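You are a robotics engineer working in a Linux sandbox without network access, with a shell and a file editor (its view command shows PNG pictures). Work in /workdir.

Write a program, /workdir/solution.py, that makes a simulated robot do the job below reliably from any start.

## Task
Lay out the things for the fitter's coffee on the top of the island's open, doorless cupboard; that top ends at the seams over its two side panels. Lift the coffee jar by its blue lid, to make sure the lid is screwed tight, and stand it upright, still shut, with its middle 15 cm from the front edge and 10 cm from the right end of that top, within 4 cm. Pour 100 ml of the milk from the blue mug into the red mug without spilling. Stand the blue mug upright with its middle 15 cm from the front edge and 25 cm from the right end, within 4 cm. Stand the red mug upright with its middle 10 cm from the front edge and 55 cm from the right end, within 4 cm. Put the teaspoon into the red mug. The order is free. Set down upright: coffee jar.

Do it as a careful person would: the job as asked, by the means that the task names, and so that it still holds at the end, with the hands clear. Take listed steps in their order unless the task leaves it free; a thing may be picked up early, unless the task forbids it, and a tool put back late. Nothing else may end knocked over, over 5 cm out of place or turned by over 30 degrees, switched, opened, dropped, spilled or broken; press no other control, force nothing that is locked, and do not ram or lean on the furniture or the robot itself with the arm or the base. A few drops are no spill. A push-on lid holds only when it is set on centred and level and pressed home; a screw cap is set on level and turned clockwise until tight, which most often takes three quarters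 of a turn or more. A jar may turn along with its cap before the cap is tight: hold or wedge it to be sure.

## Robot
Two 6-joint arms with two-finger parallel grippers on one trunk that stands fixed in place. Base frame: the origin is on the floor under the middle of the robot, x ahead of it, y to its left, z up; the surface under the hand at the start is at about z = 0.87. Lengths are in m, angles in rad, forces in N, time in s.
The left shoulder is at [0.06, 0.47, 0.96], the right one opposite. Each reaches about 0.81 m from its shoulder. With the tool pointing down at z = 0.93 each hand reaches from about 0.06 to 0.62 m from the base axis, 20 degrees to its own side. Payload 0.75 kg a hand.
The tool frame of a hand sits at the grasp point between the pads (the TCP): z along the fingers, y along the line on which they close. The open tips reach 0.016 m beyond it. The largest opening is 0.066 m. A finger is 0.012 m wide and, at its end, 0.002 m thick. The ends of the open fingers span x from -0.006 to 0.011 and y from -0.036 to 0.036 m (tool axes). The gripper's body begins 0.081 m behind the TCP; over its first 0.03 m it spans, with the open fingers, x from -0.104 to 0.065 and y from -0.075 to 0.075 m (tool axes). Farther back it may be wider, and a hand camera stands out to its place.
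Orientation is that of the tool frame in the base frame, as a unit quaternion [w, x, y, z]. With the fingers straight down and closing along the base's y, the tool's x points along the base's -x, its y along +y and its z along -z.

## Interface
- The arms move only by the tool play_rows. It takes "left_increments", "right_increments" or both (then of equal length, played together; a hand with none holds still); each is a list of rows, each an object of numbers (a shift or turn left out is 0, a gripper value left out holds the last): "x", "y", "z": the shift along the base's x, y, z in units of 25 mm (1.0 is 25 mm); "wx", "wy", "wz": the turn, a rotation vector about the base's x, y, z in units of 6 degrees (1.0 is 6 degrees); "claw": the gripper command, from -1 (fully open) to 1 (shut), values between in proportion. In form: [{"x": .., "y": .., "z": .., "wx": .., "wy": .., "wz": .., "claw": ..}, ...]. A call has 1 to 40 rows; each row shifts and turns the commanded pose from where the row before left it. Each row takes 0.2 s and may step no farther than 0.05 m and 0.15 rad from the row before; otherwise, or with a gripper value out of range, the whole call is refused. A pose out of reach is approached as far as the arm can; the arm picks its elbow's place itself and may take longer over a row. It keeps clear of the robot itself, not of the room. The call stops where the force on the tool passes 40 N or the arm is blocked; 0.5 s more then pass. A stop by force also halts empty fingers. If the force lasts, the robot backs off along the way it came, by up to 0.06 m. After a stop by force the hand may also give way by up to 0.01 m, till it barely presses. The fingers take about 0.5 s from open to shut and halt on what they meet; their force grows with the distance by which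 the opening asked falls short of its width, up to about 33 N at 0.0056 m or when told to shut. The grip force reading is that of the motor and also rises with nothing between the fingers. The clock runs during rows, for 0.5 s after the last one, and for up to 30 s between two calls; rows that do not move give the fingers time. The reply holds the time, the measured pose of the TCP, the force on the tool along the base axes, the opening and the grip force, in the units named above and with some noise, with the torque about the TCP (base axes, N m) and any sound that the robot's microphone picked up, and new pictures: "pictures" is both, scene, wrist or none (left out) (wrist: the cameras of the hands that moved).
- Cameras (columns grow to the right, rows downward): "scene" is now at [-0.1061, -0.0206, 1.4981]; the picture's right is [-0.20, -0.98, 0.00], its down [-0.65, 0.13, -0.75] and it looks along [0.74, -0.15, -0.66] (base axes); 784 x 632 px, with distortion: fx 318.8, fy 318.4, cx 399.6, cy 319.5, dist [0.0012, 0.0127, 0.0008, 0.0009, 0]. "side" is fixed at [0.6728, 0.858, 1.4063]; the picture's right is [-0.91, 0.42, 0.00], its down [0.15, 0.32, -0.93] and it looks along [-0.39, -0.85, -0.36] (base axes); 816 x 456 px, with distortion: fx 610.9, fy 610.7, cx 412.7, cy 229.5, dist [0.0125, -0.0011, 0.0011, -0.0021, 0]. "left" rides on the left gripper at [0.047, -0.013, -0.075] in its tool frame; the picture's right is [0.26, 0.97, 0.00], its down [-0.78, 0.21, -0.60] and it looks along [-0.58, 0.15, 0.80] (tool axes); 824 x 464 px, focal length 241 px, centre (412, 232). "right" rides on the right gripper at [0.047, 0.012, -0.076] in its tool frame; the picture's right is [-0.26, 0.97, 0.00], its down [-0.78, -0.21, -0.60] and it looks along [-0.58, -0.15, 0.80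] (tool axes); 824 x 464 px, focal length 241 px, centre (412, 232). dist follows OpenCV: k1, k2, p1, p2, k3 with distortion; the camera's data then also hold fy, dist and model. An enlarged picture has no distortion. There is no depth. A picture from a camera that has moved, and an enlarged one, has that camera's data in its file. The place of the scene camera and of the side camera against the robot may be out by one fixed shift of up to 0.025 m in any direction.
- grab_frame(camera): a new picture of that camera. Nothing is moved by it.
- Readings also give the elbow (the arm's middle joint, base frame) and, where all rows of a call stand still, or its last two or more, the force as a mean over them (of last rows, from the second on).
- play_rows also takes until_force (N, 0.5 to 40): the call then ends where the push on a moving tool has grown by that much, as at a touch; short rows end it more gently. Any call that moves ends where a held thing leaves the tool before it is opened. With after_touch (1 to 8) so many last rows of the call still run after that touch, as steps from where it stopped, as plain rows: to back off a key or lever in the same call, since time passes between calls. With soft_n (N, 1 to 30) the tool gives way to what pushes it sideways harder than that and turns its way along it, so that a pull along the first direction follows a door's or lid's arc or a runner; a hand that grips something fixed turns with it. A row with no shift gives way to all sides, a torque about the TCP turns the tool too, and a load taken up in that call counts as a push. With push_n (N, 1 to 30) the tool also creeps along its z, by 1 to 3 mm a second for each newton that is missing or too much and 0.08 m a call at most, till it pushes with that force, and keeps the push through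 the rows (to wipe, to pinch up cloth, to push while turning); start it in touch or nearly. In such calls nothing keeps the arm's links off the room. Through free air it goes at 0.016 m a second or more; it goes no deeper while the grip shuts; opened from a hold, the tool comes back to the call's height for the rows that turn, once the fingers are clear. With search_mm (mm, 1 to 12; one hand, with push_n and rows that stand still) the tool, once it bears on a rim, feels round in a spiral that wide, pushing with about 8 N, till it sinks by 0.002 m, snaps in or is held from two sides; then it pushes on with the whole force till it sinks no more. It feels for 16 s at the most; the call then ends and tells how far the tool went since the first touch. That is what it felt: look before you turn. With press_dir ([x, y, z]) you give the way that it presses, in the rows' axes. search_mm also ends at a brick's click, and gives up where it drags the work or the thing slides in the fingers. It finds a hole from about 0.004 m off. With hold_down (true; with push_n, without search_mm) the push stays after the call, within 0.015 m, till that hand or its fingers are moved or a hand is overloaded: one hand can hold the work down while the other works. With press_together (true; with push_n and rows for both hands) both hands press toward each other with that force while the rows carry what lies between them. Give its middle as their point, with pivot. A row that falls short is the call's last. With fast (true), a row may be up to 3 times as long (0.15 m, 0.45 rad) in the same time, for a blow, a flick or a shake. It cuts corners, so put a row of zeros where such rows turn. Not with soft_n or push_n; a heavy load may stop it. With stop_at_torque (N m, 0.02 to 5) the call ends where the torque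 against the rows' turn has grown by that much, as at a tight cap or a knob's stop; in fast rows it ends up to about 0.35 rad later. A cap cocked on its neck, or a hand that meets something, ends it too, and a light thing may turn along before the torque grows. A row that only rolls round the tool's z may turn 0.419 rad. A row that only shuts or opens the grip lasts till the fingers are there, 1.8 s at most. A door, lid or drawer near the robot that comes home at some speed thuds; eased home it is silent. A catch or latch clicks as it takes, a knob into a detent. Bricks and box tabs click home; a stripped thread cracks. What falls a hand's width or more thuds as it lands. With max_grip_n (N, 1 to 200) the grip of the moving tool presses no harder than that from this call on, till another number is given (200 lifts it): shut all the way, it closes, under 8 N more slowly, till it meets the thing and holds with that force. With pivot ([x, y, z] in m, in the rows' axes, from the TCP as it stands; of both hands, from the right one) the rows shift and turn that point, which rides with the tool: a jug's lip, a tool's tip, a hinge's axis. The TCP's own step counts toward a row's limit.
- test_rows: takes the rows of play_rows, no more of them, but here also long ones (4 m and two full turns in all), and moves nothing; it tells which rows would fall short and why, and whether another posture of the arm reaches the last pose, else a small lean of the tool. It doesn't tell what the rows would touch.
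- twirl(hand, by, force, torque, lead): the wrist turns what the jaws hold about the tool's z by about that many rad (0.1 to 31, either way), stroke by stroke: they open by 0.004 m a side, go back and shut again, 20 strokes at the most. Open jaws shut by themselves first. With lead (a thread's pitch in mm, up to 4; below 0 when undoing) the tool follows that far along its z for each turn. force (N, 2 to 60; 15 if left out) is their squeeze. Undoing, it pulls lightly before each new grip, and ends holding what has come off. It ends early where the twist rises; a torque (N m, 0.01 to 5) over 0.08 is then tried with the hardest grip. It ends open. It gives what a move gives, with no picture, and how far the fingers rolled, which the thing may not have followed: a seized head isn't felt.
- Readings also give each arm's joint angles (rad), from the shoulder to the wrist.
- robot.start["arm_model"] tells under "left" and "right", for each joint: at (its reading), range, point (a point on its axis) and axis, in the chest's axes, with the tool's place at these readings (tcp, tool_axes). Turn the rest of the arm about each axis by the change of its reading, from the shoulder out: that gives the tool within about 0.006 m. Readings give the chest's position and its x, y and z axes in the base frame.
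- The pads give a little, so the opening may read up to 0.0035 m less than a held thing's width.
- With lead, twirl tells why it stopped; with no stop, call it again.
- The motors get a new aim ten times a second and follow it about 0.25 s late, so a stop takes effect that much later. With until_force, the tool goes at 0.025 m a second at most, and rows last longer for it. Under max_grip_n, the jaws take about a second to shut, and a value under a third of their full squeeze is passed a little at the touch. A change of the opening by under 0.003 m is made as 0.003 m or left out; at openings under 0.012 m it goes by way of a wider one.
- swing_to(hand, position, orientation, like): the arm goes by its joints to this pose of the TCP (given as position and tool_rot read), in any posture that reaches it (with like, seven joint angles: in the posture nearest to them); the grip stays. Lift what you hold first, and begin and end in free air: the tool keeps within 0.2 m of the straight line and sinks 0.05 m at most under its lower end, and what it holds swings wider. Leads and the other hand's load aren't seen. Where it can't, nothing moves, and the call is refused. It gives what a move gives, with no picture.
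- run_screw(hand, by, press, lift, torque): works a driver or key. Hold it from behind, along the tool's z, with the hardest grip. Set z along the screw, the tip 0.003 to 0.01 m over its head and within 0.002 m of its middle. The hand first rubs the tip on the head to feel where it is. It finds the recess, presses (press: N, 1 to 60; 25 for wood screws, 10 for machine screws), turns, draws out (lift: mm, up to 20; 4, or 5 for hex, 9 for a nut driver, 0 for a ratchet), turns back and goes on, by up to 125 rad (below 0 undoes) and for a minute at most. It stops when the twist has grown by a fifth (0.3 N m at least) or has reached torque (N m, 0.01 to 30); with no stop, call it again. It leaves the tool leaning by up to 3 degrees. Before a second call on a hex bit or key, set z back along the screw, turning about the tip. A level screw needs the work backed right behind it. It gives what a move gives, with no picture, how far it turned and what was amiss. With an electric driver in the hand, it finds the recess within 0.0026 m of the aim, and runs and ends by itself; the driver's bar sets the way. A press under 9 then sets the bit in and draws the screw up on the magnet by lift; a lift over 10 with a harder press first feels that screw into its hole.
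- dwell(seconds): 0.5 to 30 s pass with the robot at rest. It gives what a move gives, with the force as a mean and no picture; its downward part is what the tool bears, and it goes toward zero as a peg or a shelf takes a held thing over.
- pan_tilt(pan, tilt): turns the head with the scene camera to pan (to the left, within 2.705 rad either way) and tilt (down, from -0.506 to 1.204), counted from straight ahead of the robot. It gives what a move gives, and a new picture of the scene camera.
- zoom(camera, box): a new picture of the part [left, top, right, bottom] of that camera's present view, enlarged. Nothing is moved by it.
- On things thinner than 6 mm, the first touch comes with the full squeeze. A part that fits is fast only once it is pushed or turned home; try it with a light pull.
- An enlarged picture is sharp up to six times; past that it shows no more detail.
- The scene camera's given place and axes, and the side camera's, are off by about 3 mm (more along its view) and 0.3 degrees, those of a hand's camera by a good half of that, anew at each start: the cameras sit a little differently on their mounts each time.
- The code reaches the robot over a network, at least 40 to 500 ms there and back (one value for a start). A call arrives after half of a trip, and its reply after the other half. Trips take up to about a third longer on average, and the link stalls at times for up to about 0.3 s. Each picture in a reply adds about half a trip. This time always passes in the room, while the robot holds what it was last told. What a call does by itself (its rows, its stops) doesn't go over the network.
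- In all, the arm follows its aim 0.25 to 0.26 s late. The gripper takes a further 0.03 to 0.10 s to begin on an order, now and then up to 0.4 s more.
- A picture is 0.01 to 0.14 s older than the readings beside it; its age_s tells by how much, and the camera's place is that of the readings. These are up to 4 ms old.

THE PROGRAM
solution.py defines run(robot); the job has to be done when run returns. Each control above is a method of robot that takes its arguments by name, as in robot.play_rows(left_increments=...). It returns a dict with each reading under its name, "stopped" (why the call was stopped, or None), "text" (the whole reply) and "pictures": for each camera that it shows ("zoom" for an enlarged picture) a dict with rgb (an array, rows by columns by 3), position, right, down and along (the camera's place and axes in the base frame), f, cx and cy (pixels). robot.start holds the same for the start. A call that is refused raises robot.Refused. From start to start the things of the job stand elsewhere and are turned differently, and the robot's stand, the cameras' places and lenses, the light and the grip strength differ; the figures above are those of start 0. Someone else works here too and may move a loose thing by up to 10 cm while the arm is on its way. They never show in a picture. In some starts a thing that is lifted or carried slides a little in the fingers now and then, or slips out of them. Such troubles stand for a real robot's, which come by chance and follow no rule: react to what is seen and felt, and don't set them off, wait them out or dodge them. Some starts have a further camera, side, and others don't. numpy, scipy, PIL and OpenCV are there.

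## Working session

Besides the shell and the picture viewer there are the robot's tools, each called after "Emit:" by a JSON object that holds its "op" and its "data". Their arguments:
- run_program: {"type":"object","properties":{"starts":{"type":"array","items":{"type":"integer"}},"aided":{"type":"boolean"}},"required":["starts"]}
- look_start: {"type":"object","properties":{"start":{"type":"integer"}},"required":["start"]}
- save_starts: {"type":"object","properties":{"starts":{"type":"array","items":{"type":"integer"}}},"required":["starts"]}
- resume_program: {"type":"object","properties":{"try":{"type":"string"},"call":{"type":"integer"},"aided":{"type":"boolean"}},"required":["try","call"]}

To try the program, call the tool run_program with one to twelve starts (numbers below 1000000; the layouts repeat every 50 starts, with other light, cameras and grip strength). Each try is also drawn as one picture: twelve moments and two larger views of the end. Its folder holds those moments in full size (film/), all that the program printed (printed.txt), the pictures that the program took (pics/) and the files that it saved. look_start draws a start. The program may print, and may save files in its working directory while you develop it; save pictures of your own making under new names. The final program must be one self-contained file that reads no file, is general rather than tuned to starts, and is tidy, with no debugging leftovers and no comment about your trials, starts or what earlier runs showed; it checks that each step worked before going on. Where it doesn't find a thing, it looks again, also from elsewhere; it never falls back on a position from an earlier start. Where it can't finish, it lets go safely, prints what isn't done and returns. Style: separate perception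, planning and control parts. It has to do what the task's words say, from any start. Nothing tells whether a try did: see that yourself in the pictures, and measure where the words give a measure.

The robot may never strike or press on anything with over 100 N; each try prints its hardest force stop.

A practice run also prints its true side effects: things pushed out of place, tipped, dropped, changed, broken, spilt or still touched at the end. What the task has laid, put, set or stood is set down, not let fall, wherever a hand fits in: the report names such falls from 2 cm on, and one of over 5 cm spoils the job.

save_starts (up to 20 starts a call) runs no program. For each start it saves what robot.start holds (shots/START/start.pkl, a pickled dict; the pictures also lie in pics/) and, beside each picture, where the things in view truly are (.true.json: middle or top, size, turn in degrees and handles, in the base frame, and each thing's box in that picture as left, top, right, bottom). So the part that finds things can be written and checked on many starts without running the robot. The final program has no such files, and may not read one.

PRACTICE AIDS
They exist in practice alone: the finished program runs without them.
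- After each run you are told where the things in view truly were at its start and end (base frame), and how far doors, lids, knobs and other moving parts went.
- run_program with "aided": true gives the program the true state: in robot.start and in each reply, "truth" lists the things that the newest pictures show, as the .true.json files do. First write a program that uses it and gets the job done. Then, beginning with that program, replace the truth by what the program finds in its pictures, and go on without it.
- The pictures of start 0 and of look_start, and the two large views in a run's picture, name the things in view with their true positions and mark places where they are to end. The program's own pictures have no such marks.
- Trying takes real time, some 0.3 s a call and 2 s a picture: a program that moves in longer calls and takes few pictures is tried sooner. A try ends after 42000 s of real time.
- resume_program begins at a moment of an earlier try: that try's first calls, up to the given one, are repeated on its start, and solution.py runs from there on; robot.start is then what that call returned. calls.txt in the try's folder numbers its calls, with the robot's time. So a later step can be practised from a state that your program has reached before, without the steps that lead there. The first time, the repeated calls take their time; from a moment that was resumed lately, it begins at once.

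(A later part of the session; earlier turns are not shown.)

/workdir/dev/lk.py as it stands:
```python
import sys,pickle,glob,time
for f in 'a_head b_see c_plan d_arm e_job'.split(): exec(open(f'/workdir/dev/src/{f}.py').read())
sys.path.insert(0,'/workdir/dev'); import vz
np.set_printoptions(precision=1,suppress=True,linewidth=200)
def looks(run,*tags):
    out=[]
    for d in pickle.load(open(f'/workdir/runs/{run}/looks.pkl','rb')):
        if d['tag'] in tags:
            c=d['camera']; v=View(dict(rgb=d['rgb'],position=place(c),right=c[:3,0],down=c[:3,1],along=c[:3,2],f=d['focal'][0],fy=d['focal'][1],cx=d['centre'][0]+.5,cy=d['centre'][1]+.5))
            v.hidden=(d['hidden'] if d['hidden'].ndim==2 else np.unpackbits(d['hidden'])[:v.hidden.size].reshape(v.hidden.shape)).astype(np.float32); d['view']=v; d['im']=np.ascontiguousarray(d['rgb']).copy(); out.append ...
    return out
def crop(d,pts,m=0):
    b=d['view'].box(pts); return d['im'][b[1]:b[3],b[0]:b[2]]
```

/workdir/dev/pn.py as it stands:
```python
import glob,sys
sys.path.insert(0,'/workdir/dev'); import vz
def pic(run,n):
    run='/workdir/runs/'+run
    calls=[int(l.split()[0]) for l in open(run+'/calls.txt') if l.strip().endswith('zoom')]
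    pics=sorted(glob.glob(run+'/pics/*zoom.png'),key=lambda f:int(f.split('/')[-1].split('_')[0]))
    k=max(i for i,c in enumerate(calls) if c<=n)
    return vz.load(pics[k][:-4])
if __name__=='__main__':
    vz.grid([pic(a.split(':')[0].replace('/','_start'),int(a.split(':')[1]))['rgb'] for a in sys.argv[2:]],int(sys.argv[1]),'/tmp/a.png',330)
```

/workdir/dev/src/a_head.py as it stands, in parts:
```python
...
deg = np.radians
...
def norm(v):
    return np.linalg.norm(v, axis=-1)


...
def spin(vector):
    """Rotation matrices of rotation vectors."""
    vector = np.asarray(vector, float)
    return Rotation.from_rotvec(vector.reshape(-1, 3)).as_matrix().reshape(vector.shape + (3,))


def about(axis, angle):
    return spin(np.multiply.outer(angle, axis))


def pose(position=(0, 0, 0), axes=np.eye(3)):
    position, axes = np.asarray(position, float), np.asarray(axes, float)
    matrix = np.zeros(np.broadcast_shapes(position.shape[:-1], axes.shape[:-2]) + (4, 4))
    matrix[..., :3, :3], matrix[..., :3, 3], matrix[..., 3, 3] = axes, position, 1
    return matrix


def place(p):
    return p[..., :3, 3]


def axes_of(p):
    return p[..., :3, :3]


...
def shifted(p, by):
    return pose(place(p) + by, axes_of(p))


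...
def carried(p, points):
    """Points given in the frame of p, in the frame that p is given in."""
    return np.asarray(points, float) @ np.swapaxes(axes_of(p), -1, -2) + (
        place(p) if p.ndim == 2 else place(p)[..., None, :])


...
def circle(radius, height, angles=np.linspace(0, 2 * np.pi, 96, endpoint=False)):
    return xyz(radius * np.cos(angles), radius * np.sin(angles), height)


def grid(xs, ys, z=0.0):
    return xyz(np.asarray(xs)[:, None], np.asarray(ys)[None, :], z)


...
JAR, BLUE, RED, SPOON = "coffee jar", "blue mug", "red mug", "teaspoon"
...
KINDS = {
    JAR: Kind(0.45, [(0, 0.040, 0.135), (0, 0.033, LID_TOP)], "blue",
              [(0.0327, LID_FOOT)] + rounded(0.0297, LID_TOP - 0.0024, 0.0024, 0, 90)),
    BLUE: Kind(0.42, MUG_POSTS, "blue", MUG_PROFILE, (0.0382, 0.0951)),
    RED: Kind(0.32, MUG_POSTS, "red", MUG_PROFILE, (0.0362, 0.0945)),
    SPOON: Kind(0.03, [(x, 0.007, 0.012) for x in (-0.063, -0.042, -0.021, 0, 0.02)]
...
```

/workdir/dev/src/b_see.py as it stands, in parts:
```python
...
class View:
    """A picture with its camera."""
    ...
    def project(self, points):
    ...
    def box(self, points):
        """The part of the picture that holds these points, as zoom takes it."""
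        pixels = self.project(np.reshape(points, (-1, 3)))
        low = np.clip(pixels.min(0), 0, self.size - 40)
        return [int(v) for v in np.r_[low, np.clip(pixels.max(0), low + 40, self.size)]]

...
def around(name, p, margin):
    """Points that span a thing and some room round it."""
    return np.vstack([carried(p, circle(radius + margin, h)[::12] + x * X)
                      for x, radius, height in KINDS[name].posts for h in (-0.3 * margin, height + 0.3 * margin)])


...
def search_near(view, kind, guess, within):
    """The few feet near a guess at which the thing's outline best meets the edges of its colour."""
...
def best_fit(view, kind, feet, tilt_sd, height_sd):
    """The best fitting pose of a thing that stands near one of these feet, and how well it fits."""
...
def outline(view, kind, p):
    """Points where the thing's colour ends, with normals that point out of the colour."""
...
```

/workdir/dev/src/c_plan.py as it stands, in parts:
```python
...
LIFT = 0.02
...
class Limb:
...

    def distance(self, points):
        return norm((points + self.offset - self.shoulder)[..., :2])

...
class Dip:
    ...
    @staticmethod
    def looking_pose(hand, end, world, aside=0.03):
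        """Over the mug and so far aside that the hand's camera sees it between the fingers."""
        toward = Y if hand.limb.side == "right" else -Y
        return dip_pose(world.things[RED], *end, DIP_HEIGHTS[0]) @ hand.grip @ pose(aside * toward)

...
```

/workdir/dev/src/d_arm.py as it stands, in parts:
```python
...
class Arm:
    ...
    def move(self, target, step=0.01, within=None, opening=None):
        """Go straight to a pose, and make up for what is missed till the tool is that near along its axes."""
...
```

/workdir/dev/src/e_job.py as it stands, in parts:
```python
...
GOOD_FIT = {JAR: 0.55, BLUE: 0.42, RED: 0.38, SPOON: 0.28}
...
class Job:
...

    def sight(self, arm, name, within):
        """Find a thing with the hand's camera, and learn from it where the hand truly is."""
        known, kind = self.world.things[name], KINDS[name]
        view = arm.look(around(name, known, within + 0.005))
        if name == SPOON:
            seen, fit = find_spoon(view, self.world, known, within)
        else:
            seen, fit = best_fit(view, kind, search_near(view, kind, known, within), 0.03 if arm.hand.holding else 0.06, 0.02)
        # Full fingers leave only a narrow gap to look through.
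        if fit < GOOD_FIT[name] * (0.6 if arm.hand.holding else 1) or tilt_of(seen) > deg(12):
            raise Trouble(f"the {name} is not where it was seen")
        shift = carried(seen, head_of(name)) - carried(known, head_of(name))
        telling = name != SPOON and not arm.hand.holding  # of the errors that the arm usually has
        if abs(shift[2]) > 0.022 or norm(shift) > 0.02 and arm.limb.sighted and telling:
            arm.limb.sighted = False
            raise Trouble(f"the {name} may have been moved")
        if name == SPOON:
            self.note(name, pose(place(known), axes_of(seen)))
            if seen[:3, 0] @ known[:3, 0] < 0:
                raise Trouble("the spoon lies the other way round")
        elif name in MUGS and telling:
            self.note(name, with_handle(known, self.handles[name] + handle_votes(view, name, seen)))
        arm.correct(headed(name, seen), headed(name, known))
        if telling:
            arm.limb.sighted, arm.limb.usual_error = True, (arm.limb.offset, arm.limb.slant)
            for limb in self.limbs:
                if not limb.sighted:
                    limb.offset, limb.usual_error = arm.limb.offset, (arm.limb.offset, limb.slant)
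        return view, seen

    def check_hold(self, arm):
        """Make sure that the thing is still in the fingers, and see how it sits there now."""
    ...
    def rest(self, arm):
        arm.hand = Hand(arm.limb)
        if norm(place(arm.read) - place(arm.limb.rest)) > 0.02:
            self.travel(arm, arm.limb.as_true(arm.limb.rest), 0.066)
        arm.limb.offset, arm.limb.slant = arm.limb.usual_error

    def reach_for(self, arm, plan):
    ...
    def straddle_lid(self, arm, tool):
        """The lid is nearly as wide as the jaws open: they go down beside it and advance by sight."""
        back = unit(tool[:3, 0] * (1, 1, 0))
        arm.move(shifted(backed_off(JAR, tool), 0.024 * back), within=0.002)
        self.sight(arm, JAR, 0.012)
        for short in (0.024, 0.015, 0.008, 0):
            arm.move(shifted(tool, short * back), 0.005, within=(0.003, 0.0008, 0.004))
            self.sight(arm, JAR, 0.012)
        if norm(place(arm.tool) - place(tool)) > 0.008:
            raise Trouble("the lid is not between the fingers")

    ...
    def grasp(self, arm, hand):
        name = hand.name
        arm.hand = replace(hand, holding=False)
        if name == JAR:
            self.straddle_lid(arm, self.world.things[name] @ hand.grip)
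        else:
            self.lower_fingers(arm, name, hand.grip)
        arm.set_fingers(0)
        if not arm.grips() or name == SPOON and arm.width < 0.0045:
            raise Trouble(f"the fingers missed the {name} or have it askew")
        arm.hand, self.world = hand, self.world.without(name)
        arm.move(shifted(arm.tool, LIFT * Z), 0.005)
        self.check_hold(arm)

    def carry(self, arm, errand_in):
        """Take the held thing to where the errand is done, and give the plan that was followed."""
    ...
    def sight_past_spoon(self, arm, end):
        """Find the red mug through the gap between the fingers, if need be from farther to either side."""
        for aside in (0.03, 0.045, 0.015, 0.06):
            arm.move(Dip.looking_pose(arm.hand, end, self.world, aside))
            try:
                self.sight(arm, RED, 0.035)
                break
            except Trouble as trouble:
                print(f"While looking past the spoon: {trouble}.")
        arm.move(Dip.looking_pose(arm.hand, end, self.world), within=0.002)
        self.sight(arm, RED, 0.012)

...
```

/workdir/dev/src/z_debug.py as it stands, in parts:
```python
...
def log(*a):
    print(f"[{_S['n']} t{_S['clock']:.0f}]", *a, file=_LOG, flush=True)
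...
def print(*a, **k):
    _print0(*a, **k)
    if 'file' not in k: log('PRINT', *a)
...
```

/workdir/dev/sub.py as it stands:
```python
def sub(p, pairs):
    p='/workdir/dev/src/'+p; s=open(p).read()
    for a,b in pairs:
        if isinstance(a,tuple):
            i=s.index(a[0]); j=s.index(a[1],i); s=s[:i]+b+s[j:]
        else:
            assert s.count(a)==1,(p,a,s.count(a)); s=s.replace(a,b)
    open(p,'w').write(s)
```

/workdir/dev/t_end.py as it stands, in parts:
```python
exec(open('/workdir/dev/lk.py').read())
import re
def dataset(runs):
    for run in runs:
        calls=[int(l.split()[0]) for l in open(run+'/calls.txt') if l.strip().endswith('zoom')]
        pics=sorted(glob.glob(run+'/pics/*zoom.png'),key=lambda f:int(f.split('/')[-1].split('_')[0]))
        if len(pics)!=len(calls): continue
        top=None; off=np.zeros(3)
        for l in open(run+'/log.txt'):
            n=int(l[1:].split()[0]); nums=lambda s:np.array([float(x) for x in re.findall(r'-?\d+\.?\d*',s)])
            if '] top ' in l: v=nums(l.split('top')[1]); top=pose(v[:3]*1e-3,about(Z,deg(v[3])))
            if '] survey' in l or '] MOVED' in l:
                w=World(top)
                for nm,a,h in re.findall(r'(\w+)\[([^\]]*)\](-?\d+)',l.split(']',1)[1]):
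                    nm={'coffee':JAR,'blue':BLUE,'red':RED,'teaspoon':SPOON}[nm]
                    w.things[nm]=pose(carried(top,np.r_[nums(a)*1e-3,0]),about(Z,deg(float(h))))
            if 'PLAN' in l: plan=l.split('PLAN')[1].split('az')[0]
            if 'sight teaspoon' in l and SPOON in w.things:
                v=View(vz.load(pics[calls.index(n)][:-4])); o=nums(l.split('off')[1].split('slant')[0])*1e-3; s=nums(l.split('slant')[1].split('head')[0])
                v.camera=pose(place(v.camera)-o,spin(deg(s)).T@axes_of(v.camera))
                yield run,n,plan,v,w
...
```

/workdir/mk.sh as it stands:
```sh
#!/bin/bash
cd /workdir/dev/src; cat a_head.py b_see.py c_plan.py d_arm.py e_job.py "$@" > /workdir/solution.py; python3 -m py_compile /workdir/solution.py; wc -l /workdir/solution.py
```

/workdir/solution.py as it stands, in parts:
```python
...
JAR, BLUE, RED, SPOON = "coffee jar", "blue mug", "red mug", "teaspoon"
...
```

```bash
cd /workdir && for s in 5 1 2 6 7 8; do echo == $s; grep -E "PLAN|GAUGE|FULL|HELD|MOVED|PRINT|standing |force" runs/028_start$s/log.txt | cut -c1-130; done; grep -A32 "teaspoon Dip" runs/028_start8/log.txt | head -34 | cut -c1-150
```

```text
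== 5
[5 t7] PLAN right coffee jar Put lean 9 az 30 end [150. 100.]
[38 t50] PLAN left blue mug Put lean 0 az 95 end [211. 570.]
[63 t88] PLAN left red mug Put lean 0 az 125 end [102.5 540.8]
[88 t128] PLAN right teaspoon Put lean 0 az 180 end [ 58. 250.]
[124 t186] GAUGE all 133.4448572812757 blue 133.4448572812757 red 0.0
[125 t186] PLAN left blue mug Pour lean 0 az 125 end 70.0
[146 t219]  FULL want 79.2 read 79.6 seen 79.6 q 0.62 d [ 0.6  0.4 -0.2] [79, 0]
[167 t266] GAUGE all 133.4448572812757 blue 33.39343899429764 red 100.05141828697805
[168 t266] PLAN right blue mug Put lean 0 az -125 end [145.3 258.2]
[195 t308] PLAN left teaspoon Dip lean 30 az 180 end [330.  74.]
[221 t344]  HELD fit 0.23 swing [ 0. -0. -2.] tilt 74 true 73
[232 t374]  standing 320 0.80
[232 t374]  standing 330 1.00
[233 t374] PRINT The coffee things are laid out.
== 1
[5 t11] PLAN right coffee jar Put lean 9 az -15 end [150. 100.]
[40 t56] PLAN left red mug Put lean 10 az -126 end [ 91.5 540.8]
[87 t139] GAUGE all 157.7678936558447 blue 157.7678936558447 red 0.0
[88 t139] PLAN left blue mug Pour lean 0 az -115 end 70.0
[110 t174]  FULL want 73.6 read 74.0 seen 73.8 q 0.69 d [-2.6 -0.4  0.5] [73, 0]
[132 t223] GAUGE all 157.7678936558447 blue 57.76789365584469 red 100.0
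[133 t223] PLAN right blue mug Put lean 0 az -110 end [147.5 259.2]
[157 t262] PLAN right teaspoon Put lean 30 az 180 end [143. 430.]
[186 t311] PLAN left teaspoon Dip lean 30 az 180 end [ 0. 74.]
[197 t331] PRINT While putting the spoon into the red mug: the fingers missed the teaspoon or have it askew.
[202 t342] PLAN left teaspoon Put lean 15 az 180 end [228. 550.]
[234 t390] PLAN left teaspoon Dip lean 15 az 180 end [345.  74.]
[258 t423]  HELD fit 0.75 swing [-0.  -1.5  0. ] tilt 73 true 75
[268 t452]  standing 330 1.00
[268 t452]  standing 340 1.00
[269 t452] PRINT The coffee things are laid out.
== 2
[5 t11] PLAN right coffee jar Put lean 9 az 0 end [150. 100.]
[43 t56] PLAN left blue mug Put lean 0 az -100 end [228. 530.]
[66 t93] PLAN left red mug Put lean 10 az -93 end [108.2 545.2]
[90 t134] PLAN right teaspoon Put lean 0 az 180 end [ 58. 250.]
[123 t200] GAUGE all 131.54500667770986 blue 131.54500667770986 red 0.0
[124 t200] PLAN left blue mug Pour lean 0 az -115 end 70.0
[144 t233]  FULL want 79.7 read 80.3 seen 80.0 q 0.71 d [-6.  -3.5  3.7] [81, 0]
[168 t283] GAUGE all 131.54500667770986 blue 30.175183957967846 red 101.36982271974202
[169 t283] PLAN right blue mug Put lean 0 az 65 end [150.  259.5]
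[193 t321] PLAN left teaspoon Dip lean 30 az 180 end [345.  74.]
[214 t352]  HELD fit 0.46 swing [-0.   4.5 -0. ] tilt 79 true 78
[224 t379]  standing 0 0.80
[224 t379]  standing 0 1.00
[225 t379] PRINT The coffee things are laid out.
== 6
[5 t7] PLAN right coffee jar Put lean 9 az 135 end [150. 100.]
[42 t56] PLAN left blue mug Put lean 0 az 70 end [228. 590.]
[68 t98] PLAN left red mug Put lean 20 az -103 end [109.2 547.5]
[97 t148] PLAN right teaspoon Put lean 0 az 180 end [109. 370.]
[130 t211] GAUGE all 141.53193132133572 blue 141.53193132133572 red 0.0
[131 t211] PLAN left blue mug Pour lean 0 az 110 end 70.0
[150 t244]  FULL want 77.2 read 77.9 seen 76.6 q 0.63 d [-12.4  -0.7  -5.4] [77, 0]
[174 t299] GAUGE all 141.53193132133572 blue 43.991876381027 red 97.54005494030872
[175 t299] PLAN right blue mug Put lean 0 az -110 end [143.3 256.7]
[203 t343] PLAN left teaspoon Dip lean 15 az 180 end [255.  74.]
[233 t386]  HELD fit 0.52 swing [ 0.1  3.  -2. ] tilt 77 true 80
[243 t412]  standing 270 0.60
[243 t412]  standing 225 1.00
[244 t412] PRINT The coffee things are laid out.
== 7
[5 t11] PLAN right coffee jar Put lean 20 az -150 end [150. 100.]
[8 t19] PRINT While lifting the jar and standing it in its place: the coffee jar has to be taken in another way.
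[10 t26] PLAN right coffee jar Put lean 32 az -105 end [150. 100.]
[46 t72] PLAN left red mug Put lean 35 az 95 end [102.4 540.8]
[69 t111] PLAN right teaspoon Put lean 0 az 180 end [ 58. 270.]
[106 t175] GAUGE all 134.39520961516328 blue 134.39520961516328 red 0.0
[107 t175] PLAN left blue mug Pour lean 10 az -57 end 70.0
[126 t211]  FULL want 79.0 read 79.4 seen 79.4 q 0.71 d [-7.1 -2.7  2.6] [79, 0]
[150 t262] GAUGE all 134.39520961516328 blue 28.857848451208156 red 105.53736116395513
[151 t262] PLAN right blue mug Put lean 10 az 111 end [154.8 258.2]
[173 t300] PLAN left teaspoon Dip lean 30 az 180 end [345.  74.]
[195 t331]  HELD fit 0.43 swing [ 0. -0. -2.] tilt 74 true 75
[207 t362]  standing 345 0.80
[207 t362]  standing 340 1.00
[208 t362] PRINT The coffee things are laid out.
== 8
[5 t8] PLAN right coffee jar Put lean 32 az -120 end [150. 100.]
[41 t61] PLAN left blue mug Put lean 0 az 125 end [228. 590.]
[64 t100] PLAN left red mug Put lean 10 az 78 end [102.4 540.8]
[89 t142] PLAN right teaspoon Put lean 15 az 180 end [ 75. 210.]
[121 t206] GAUGE all 149.16210899188448 blue 149.16210899188448 red 0.0
[122 t206] PLAN left blue mug Pour lean 0 az 80 end 70.0
[139 t239]  FULL want 75.5 read 75.8 seen 74.7 q 0.52 d [-11.3  -1.3  -4.8] [75, 0]
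[163 t291] GAUGE all 149.16210899188448 blue 49.16210899188448 red 100.0
[164 t291] PLAN right blue mug Put lean 0 az -125 end [145.3 258.3]
[187 t338] PLAN left teaspoon Dip lean 30 az 180 end [300.  74.]
[203 t369] PRINT While looking past the spoon: the red mug is not where it was seen.
[205 t371] PRINT While looking past the spoon: the red mug is not where it was seen.
[207 t373] PRINT While looking past the spoon: the red mug is not where it was seen.
[209 t375] PRINT While looking past the spoon: the red mug is not where it was seen.
[211 t377] PRINT While putting the spoon into the red mug: the red mug is not where it was seen.
[223 t401] PLAN left teaspoon Dip lean 15 az 180 end [270.  74.]
[249 t442]  HELD fit 0.40 swing [-0.1  3.   2. ] tilt 78 true 75
[259 t466]  standing 30 0.45
[259 t466]  standing 265 0.79
[260 t466] PRINT The coffee things are laid out.
[187 t338] PLAN left teaspoon Dip lean 30 az 180 end [300.  74.]
[190 t347]  sight teaspoon 0.60 off [ 3.4 35.8  1.7] slant [-1.4  3.4 -0. ] head -61
[192 t351]  sight teaspoon 0.56 off [ 5.2 36.   1.7] slant [-1.4  3.4 -0. ] head -58
[197 t358]  touch exp 9.5 went 7.6 calls 3
[198 t359]  shut w 8.1 shift [-3.1 -1.6  0. ]
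[199 t361]  hold 0.56 w 8.1 moved [0. 0. 0.] [0. 0. 0.]
[199 t361]   path z [ 35  85 125 143 157 167 175 182 189 197] tilt [ 0  0  4 16 28 40 51 60 67 72]
[200 t368]  hold 0.56 w 8.1 moved [0. 0. 0.] [0. 0. 0.]
[203 t369] PRINT While looking past the spoon: the red mug is not where it was seen.
[205 t371] PRINT While looking past the spoon: the red mug is not where it was seen.
[207 t373] PRINT While looking past the spoon: the red mug is not where it was seen.
[209 t375] PRINT While looking past the spoon: the red mug is not where it was seen.
[211 t377] PRINT While putting the spoon into the red mug: the red mug is not where it was seen.
[211 t377] RECOVER [('teaspoon', True, 0.0081), (None, False, 0.066)] fit 0.18
[212 t377]   path z [217 270 322 301 244 191 142  98  57  19] tilt [73 73 73 68 58 48 37 25 12  0]
[213 t385]  locate False 0.80 off [ 5.2 36.   1.7] slant [-1.4  3.4 -0. ] tilt 1.0
[218 t390]  touch exp 0.0 went 2.4 calls 4
[223 t401] survey coffee[152 101]0 red[102 541]110 blue[145 256]-65 teaspoon[135 414]16
[223 t401] PLAN left teaspoon Dip lean 15 az 180 end [270.  74.]
[226 t409]  sight teaspoon 0.74 off [-3.4 28.7  1.7] slant [-1.4  3.4 -0. ] head 19
[230 t416]  sight teaspoon 0.72 off [-4.  28.6  1.7] slant [-1.4  3.4 -0. ] head 20
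[238 t427]  touch exp 10.0 went 11.0 calls 4
[239 t428]  shut w 8.1 shift [-0.3  0.6  0.1]
[240 t430]  hold 0.72 w 8.1 moved [0. 0. 0.] [0. 0. 0.]
[240 t430]   path z [ 35  69 105 148 198 256 319 301 241] tilt [ 0  8 21 34 46 58 70 74 74]
[241 t436]  hold 0.72 w 8.1 moved [0. 0. 0.] [0. 0. 0.]
[244 t438]  sight red 0.27 off [ 2.7 16.6 11.4] slant [-1.6  3.4  0. ] head 110
[246 t439]  sight red 0.41 off [ 2.2 16.1 11.4] slant [-1.3  3.2 -0. ] head 110
[249 t442]  HELD fit 0.40 swing [-0.1  3.   2. ] tilt 78 true 75
[250 t443]   path z [195 172 150 128 106  84] tilt [77 77 77 77 77 77]
[251 t447]  hold 0.41 w 8.1 moved [0. 0. 0.] [0. 0. 0.]
[258 t462]  sight red 0.82 off [-3.  22.   1.9] slant [-1.5  3.4 -0. ] head 110
[259 t466]  standing 30 0.45
[259 t466]  standing 265 0.79
```

```bash
cd /workdir && sed -n '/186 t311/,/202 t342/p' runs/028_start1/log.txt | cut -c1-140; python3 dev/pn.py 4 028/8:203 028/8:205 028/8:207 028/8:209 028/8:244 028/8:246 028/1:189 028/1:191
```

```text
[186 t311] survey coffee[147 103]0 red[ 91 543]80 blue[147 256]-75 teaspoon[133 436]-139
[186 t311] PLAN left teaspoon Dip lean 30 az 180 end [ 0. 74.]
[189 t319]  sight teaspoon 0.67 off [-9.6 11.2  0.3] slant [ 0.5 -0.1 -0. ] head -138
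[191 t322]  sight teaspoon 0.30 off [13.  48.4  0.3] slant [ 0.5 -0.1 -0. ] head -126
[196 t329]  touch exp 14.0 went 5.6 calls 2
[197 t331]  shut w 0.0 shift [-1.1  1.  -3.6]
[197 t331] PRINT While putting the spoon into the red mug: the fingers missed the teaspoon or have it askew.
[197 t331] RECOVER [('teaspoon', False, 0.0), (None, False, 0.0659)] fit 0.30
[202 t342] survey coffee[147 103]0 red[ 91 543]80 blue[147 256]-75 teaspoon[192 486]-143
```

View /tmp/a.png

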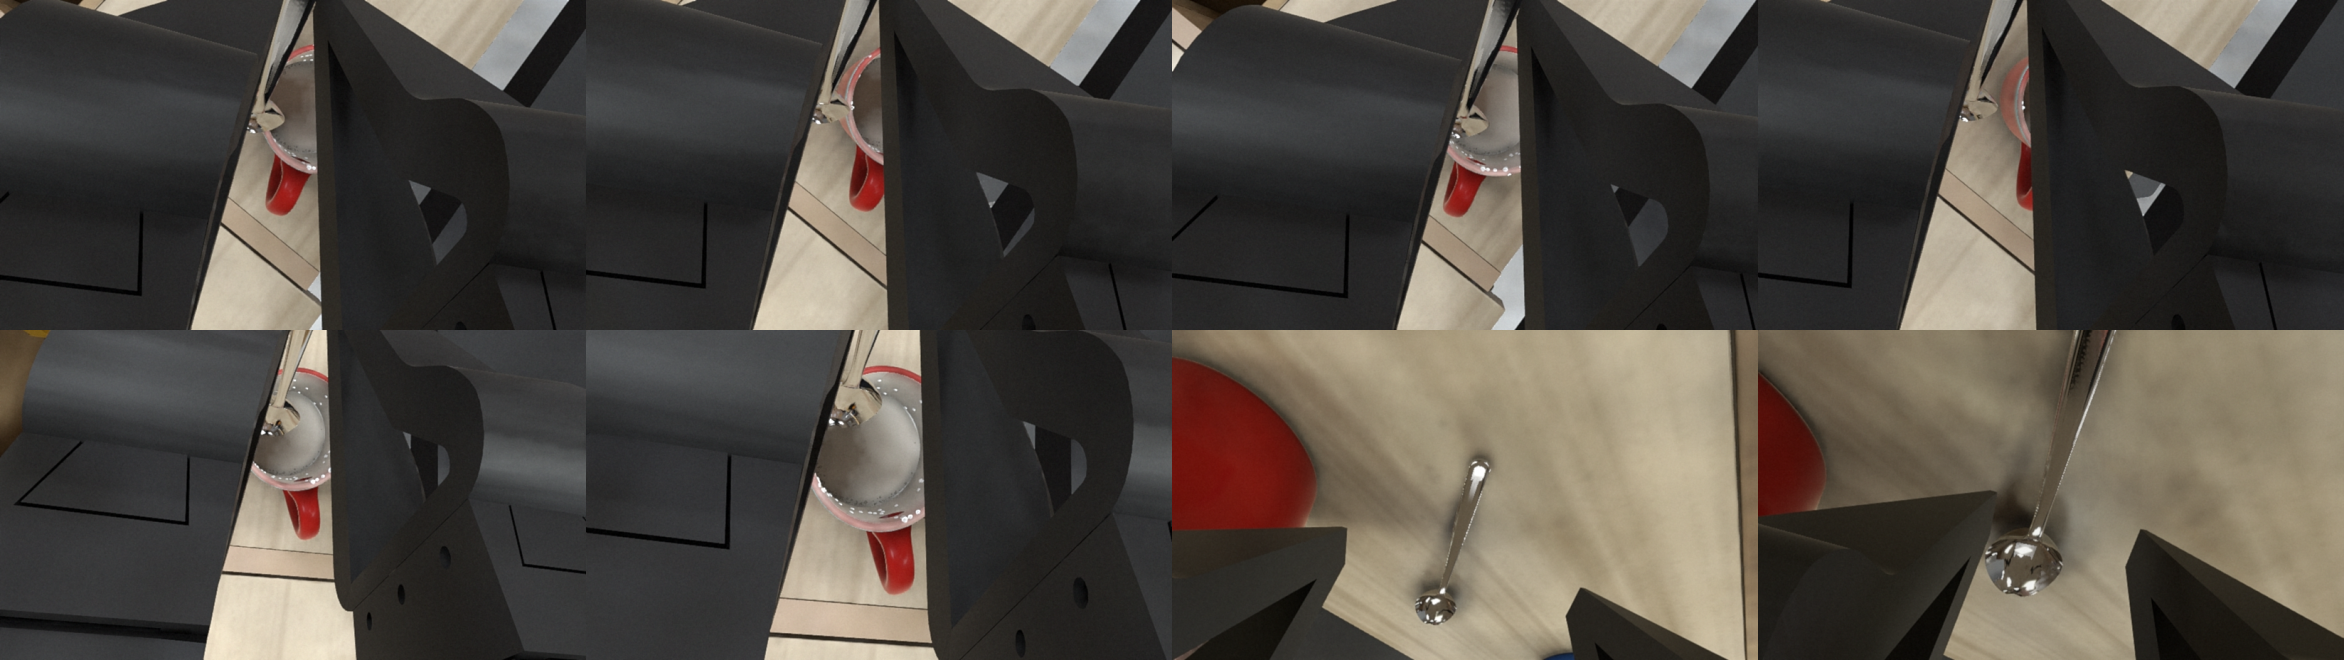

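```bash
cd /workdir && cat > dev/t_gap.py <<'EOF'
exec(open('/workdir/dev/lk.py').read())
import re; from pn import pic
nums=lambda s:np.array([float(x) for x in re.findall(r'-?\d+\.?\d*',s)])
def dataset(runs):
    for run in runs:
        try: L=open(f'/workdir/runs/{run}/log.txt').read().split('\n')
        except: continue
        if not glob.glob(f'/workdir/runs/{run}/pics/*zoom.png'): continue
        dip=False;k=0
        for l in filter(None,L):
            n=int(l[1:].split()[0])
            if '] top ' in l: v=nums(l.split('top')[1]); top=pose(v[:3]*1e-3,about(Z,deg(v[3])))
            if '] survey' in l:
                dip=False
                for nm,a,h in re.findall(r'(\w+)\[([^\]]*)\](-?\d+)',l.split(']',1)[1]):
                    if nm=='red': red=pose(carried(top,np.r_[nums(a)*1e-3,0]),about(Z,deg(float(h))))
            if 'PLAN' in l: dip='Dip' in l; side=l.split()[3]; lean=l.split('lean')[1].split()[0]; k=0
            if 'HELD' in l: dip=False
            if 'sight teaspoon' in l: o=nums(l.split('off')[1].split('slant')[0])*1e-3; s=nums(l.split('slant')[1].split('head')[0])
            if dip and ('sight red' in l or 'red mug is not where' in l):
                v=View(pic(run,n)); cam=v.camera
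                m=pose((0.047,-0.013,-0.075),np.c_[[0.26,0.97,0],[-0.78,0.21,-0.6],[-0.58,0.15,0.8]]) if side=='left' else pose((0.047,0.012,-0.076),np.c_[[-0.26,0.97,0],[-0.78,-0.21,-0.6],[-0.58,-0.15,0.8]])
                v.camera=pose(place(cam)-o,spin(deg(s)).T@axes_of(cam)); tool=v.camera@np.linalg.inv(m)
                v.hidden=cv2.dilate(cv2.morphologyEx((v.rgb.max(2)<75).astype(np.float32),cv2.MORPH_OPEN,np.ones((25,25))),np.ones((5,5)))
                yield f"{run[1:].replace('_start','/')} {n} {side[0]}{lean}",v,red,('sight red' in l)
                if 'sight red' in l: dip=False
if __name__=='__main__':
    ims=[]
    for tag,v,red,ok in dataset(sys.argv[1:]):
        feet=search_near(v,KINDS[RED],red,0.035); p,q=best_fit(v,KINDS[RED],feet,0.03,0.02)
        im=v.rgb.astype(np.uint8).copy()
        if p is not None:
            for u in v.project(outline(v,KINDS[RED],p)[0]): cv2.circle(im,tuple(int(x) for x in u),1,(0,255,0),-1)
        b=v.box(around(RED,red if p is None else p,0.012)); im=im[b[1]:b[3],b[0]:b[2]]; k=280/max(im.shape[:2]); im=cv2.resize(im,None,fx=k,fy=k,interpolation=cv2.INTER_AREA)
        cv2.putText(im,f"{tag} {q:.2f} {len(feet)}",(2,12),0,0.45,(255,255,0)); ims.append(im)
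        print(tag,ok,f'{q:.2f}',p is not None and (carried(p,0.095*Z)-carried(red,0.095*Z))*1e3)
    vz.grid(ims[:24],6,'/tmp/a.png')
EOF
PYTHONPATH=dev python3 dev/t_gap.py 028_start8 027_start5 028_start5 028_start1 028_start2 028_start6 028_start7 027_start11 027_start18
```

```text
Traceback (most recent call last):
  File "/workdir/dev/t_gap.py", line 1, in <module>
    exec(open('/workdir/dev/lk.py').read())
    ~~~~^^^^^^^^^^^^^^^^^^^^^^^^^^^^^^^^^^^
  File "<string>", line 2, in <module>
  File "<string>", line 14, in <module>
ModuleNotFoundError: No module named 'cv2'
```

View /tmp/a.png

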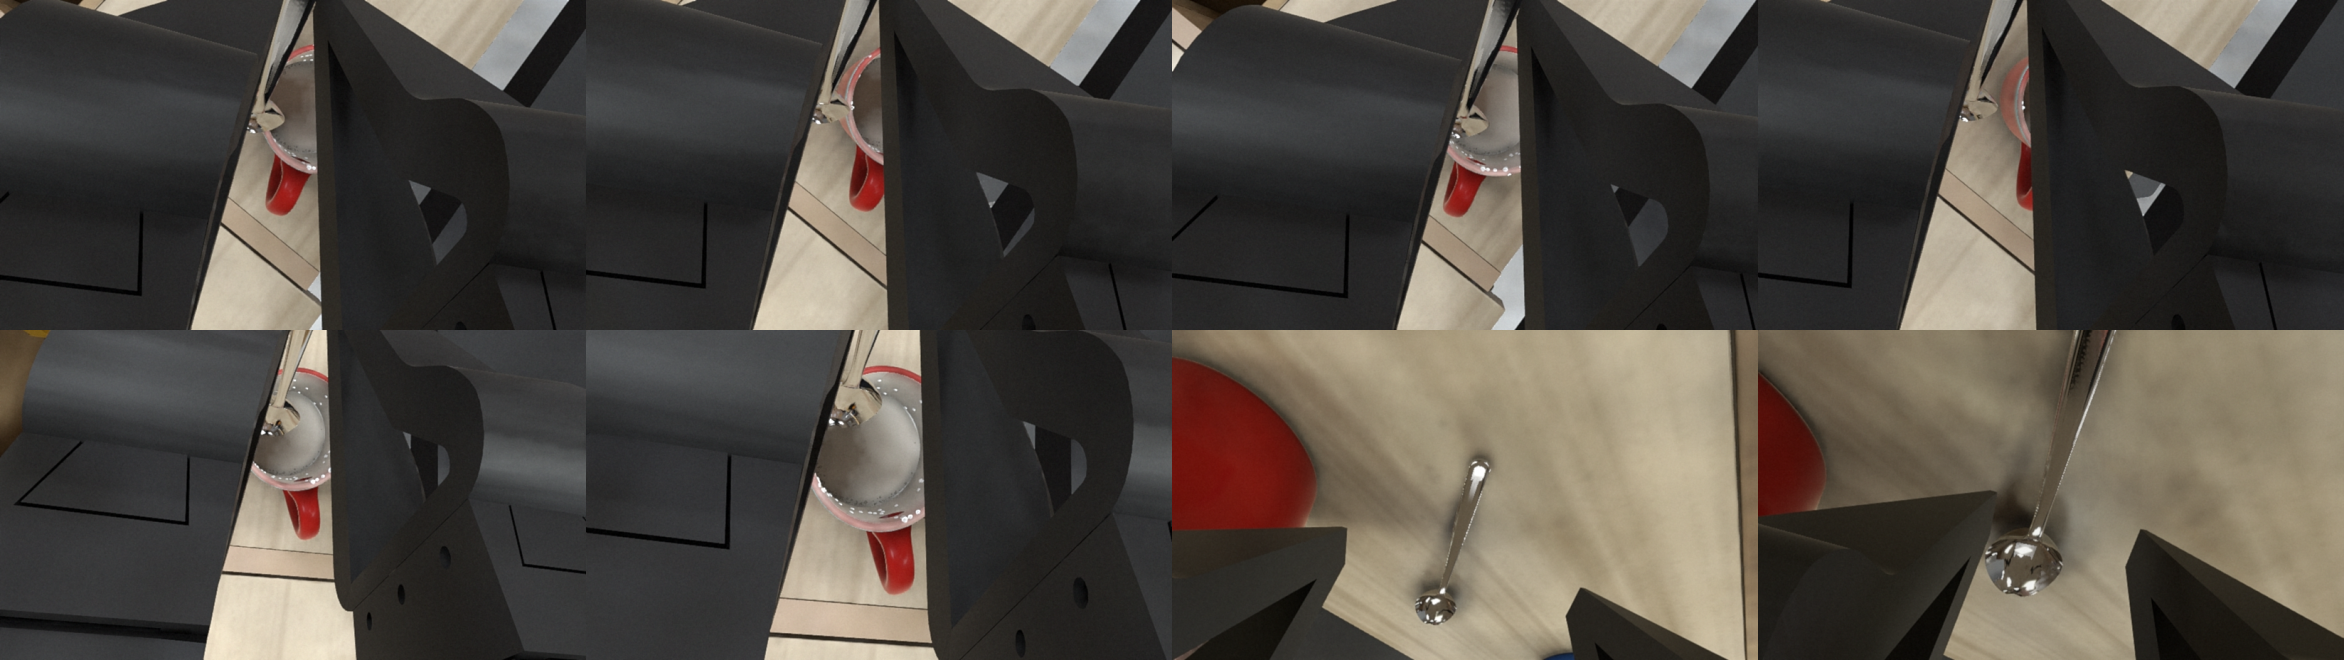

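```bash
cd /workdir && python3 dev/t_gap.py 028_start8 027_start5 028_start5 028_start1 028_start2 028_start6 028_start7 027_start11 027_start18
```

```text
28/8 203 l30 False 0.20 [  0.2 -20.5  -6.2]
28/8 205 l30 False 0.18 [  1.  -16.7   7. ]
28/8 207 l30 False 0.18 [ -0.  -18.5  -2. ]
28/8 209 l30 False 0.23 [  1.5 -24.9  -3.8]
28/8 211 l30 False 0.19 [ -0.  -19.3   0.8]
28/8 244 l15 True 0.35 [ 11.3 -11.4   6. ]
27/5 211 l30 False 0.16 [  8.5 -16.1  -5. ]
27/5 254 l30 True 0.40 [ 10.5 -17.1  -2.7]
28/5 213 l30 True 0.35 [ 6.9 -8.3 -3.2]
28/1 253 l15 True 0.57 [ 1.5 -8.7  2.6]
28/2 209 l30 True 0.34 [-5.   4.8 -2. ]
28/6 227 l15 True 0.48 [-1.4 -1.4  4.5]
28/7 189 l30 True 0.45 [-2.1  1.   0.4]
27/11 184 l30 True 0.29 [ -1.5 -27.    8.2]
27/18 207 l15 True 0.39 [-10.8  -2.4  -7.6]
```

View /tmp/a.png

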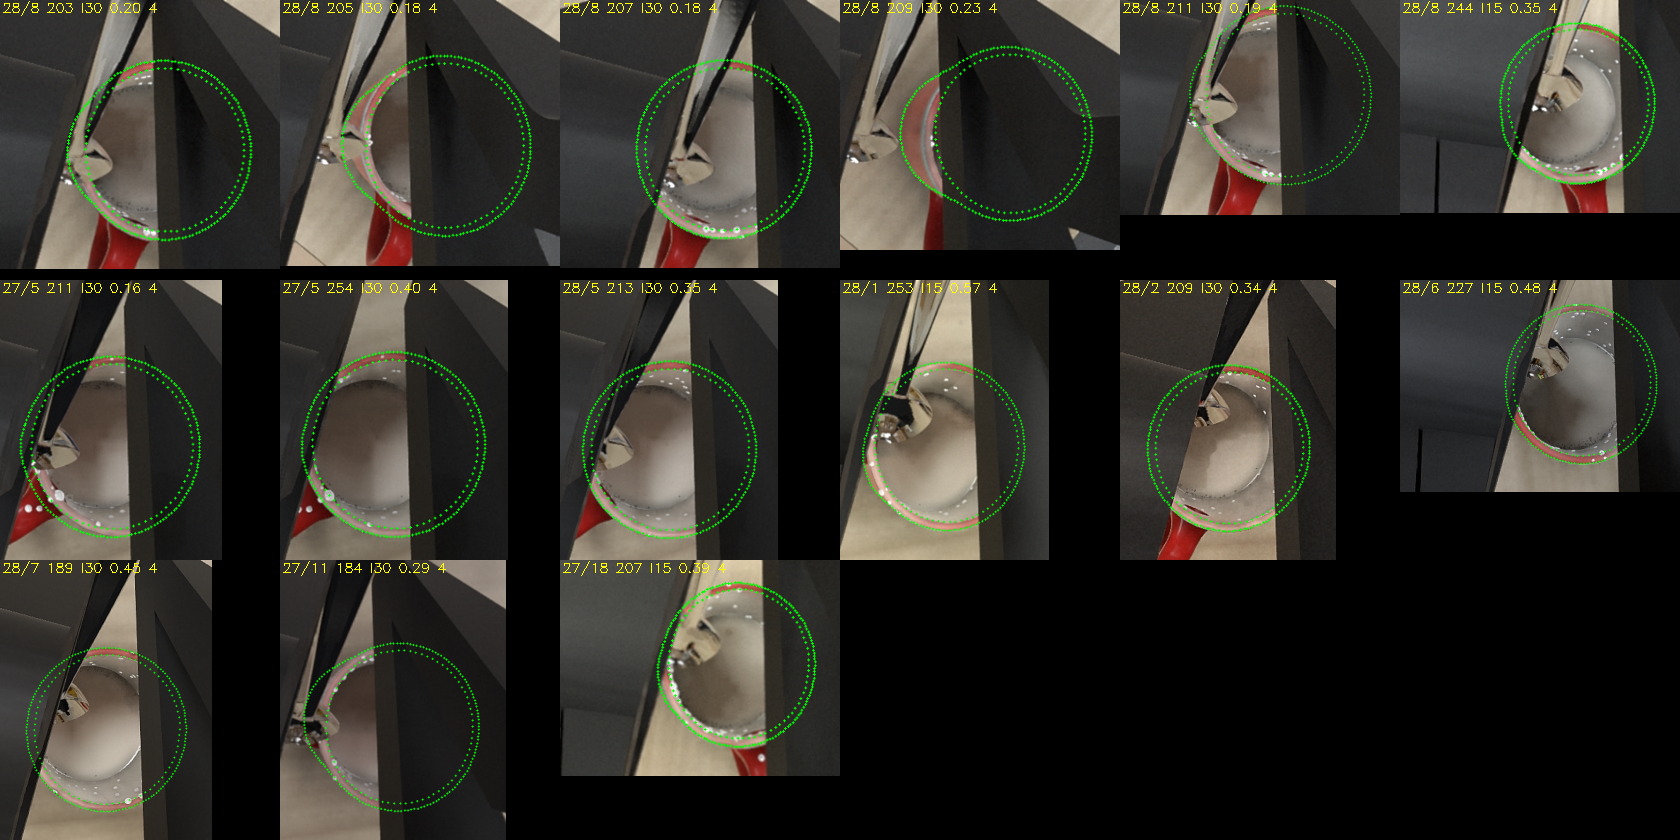

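```bash
cd /workdir && cat > /tmp/e.py <<'EOF'
exec(open('/workdir/dev/sub.py').read())
sub('c_plan.py',[
("""    def distance(self, points):""","""    def assume_usual_error(self):
        self.offset, self.slant = self.usual_error

    def distance(self, points):"""),
("def looking_pose(hand, end, world, aside=0.03):","def looking_pose(hand, end, world, aside=0.024):"),
])
sub('e_job.py',[
("""    def sight(self, arm, name, within):
        \"\"\"Find a thing with the hand's camera, and learn from it where the hand truly is.\"\"\"""",
"""    def sight(self, arm, name, within, in_view=1.0):
        \"\"\"Find a thing, of which that share is in view, with the hand's camera; it tells where the hand truly is.\"\"\""""),
("""        # Full fingers leave only a narrow gap to look through.
        if fit < GOOD_FIT[name] * (0.6 if arm.hand.holding else 1) or""","""        if fit < in_view * GOOD_FIT[name] or"""),
("""        if abs(shift[2]) > 0.022 or norm(shift) > 0.02 and arm.limb.sighted and telling:
            arm.limb.sighted = False
""","""        if abs(shift[2]) > 0.022 or norm(shift) > (0.02 if telling and arm.limb.sighted else within + 0.01):
            arm.limb.sighted = False
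"""),
("""        arm.limb.offset, arm.limb.slant = arm.limb.usual_error
""","""        arm.limb.assume_usual_error()
"""),
("""        arm.move(shifted(arm.tool, LIFT * Z), 0.005)
        self.check_hold(arm)
""","""        arm.move(shifted(arm.tool, LIFT * Z), 0.005)
        arm.limb.assume_usual_error()
        self.check_hold(arm)
"""),
("for aside in (0.03, 0.045, 0.015, 0.06):","for aside in (0.024, 0.004, 0.044):"),
("self.sight(arm, RED, 0.035)\n                break","self.sight(arm, RED, 0.035, 0.4)\n                break"),
("""within=0.002)
        self.sight(arm, RED, 0.012)""","""within=0.002)
        self.sight(arm, RED, 0.012, 0.55)"""),
])
EOF
python3 /tmp/e.py && ./mk.sh z_debug.py && sed -n '/def sight(/,/def check_hold/p' dev/src/e_job.py
```

```text
2250 /workdir/solution.py
    def sight(self, arm, name, within, in_view=1.0):
        """Find a thing, of which that share is in view, with the hand's camera; it tells where the hand truly is."""
        known, kind = self.world.things[name], KINDS[name]
        view = arm.look(around(name, known, within + 0.005))
        if name == SPOON:
            seen, fit = find_spoon(view, self.world, known, within)
        else:
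            seen, fit = best_fit(view, kind, search_near(view, kind, known, within), 0.03 if arm.hand.holding else 0.06, 0.02)
        if fit < in_view * GOOD_FIT[name] or tilt_of(seen) > deg(12):
            raise Trouble(f"the {name} is not where it was seen")
        shift = carried(seen, head_of(name)) - carried(known, head_of(name))
        telling = name != SPOON and not arm.hand.holding  # of the errors that the arm usually has
        if abs(shift[2]) > 0.022 or norm(shift) > (0.02 if telling and arm.limb.sighted else within + 0.01):
            arm.limb.sighted = False
            raise Trouble(f"the {name} may have been moved")
        if name == SPOON:
            self.note(name, pose(place(known), axes_of(seen)))
            if seen[:3, 0] @ known[:3, 0] < 0:
                raise Trouble("the spoon lies the other way round")
        elif name in MUGS and telling:
            self.note(name, with_handle(known, self.handles[name] + handle_votes(view, name, seen)))
        arm.correct(headed(name, seen), headed(name, known))
        if telling:
            arm.limb.sighted, arm.limb.usual_error = True, (arm.limb.offset, arm.limb.slant)
            for limb in self.limbs:
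                if not limb.sighted:
                    limb.offset, limb.usual_error = arm.limb.offset, (arm.limb.offset, limb.slant)
        return view, seen

    def check_hold(self, arm):
```

```bash
cd /workdir && cat > /tmp/e.py <<'EOF'
exec(open('/workdir/dev/sub.py').read())
sub('e_job.py',[
("        if fit < in_view * GOOD_FIT[name] or tilt_of","        if fit < in_view * GOOD_FIT[name] + 0.1 * (name == SPOON) or tilt_of"),
])
EOF
python3 /tmp/e.py && ./mk.sh z_debug.py && python3 -m pyflakes solution.py 2>&1 | head
```

```text
2250 /workdir/solution.py
python3.13: No module named pyflakes
```

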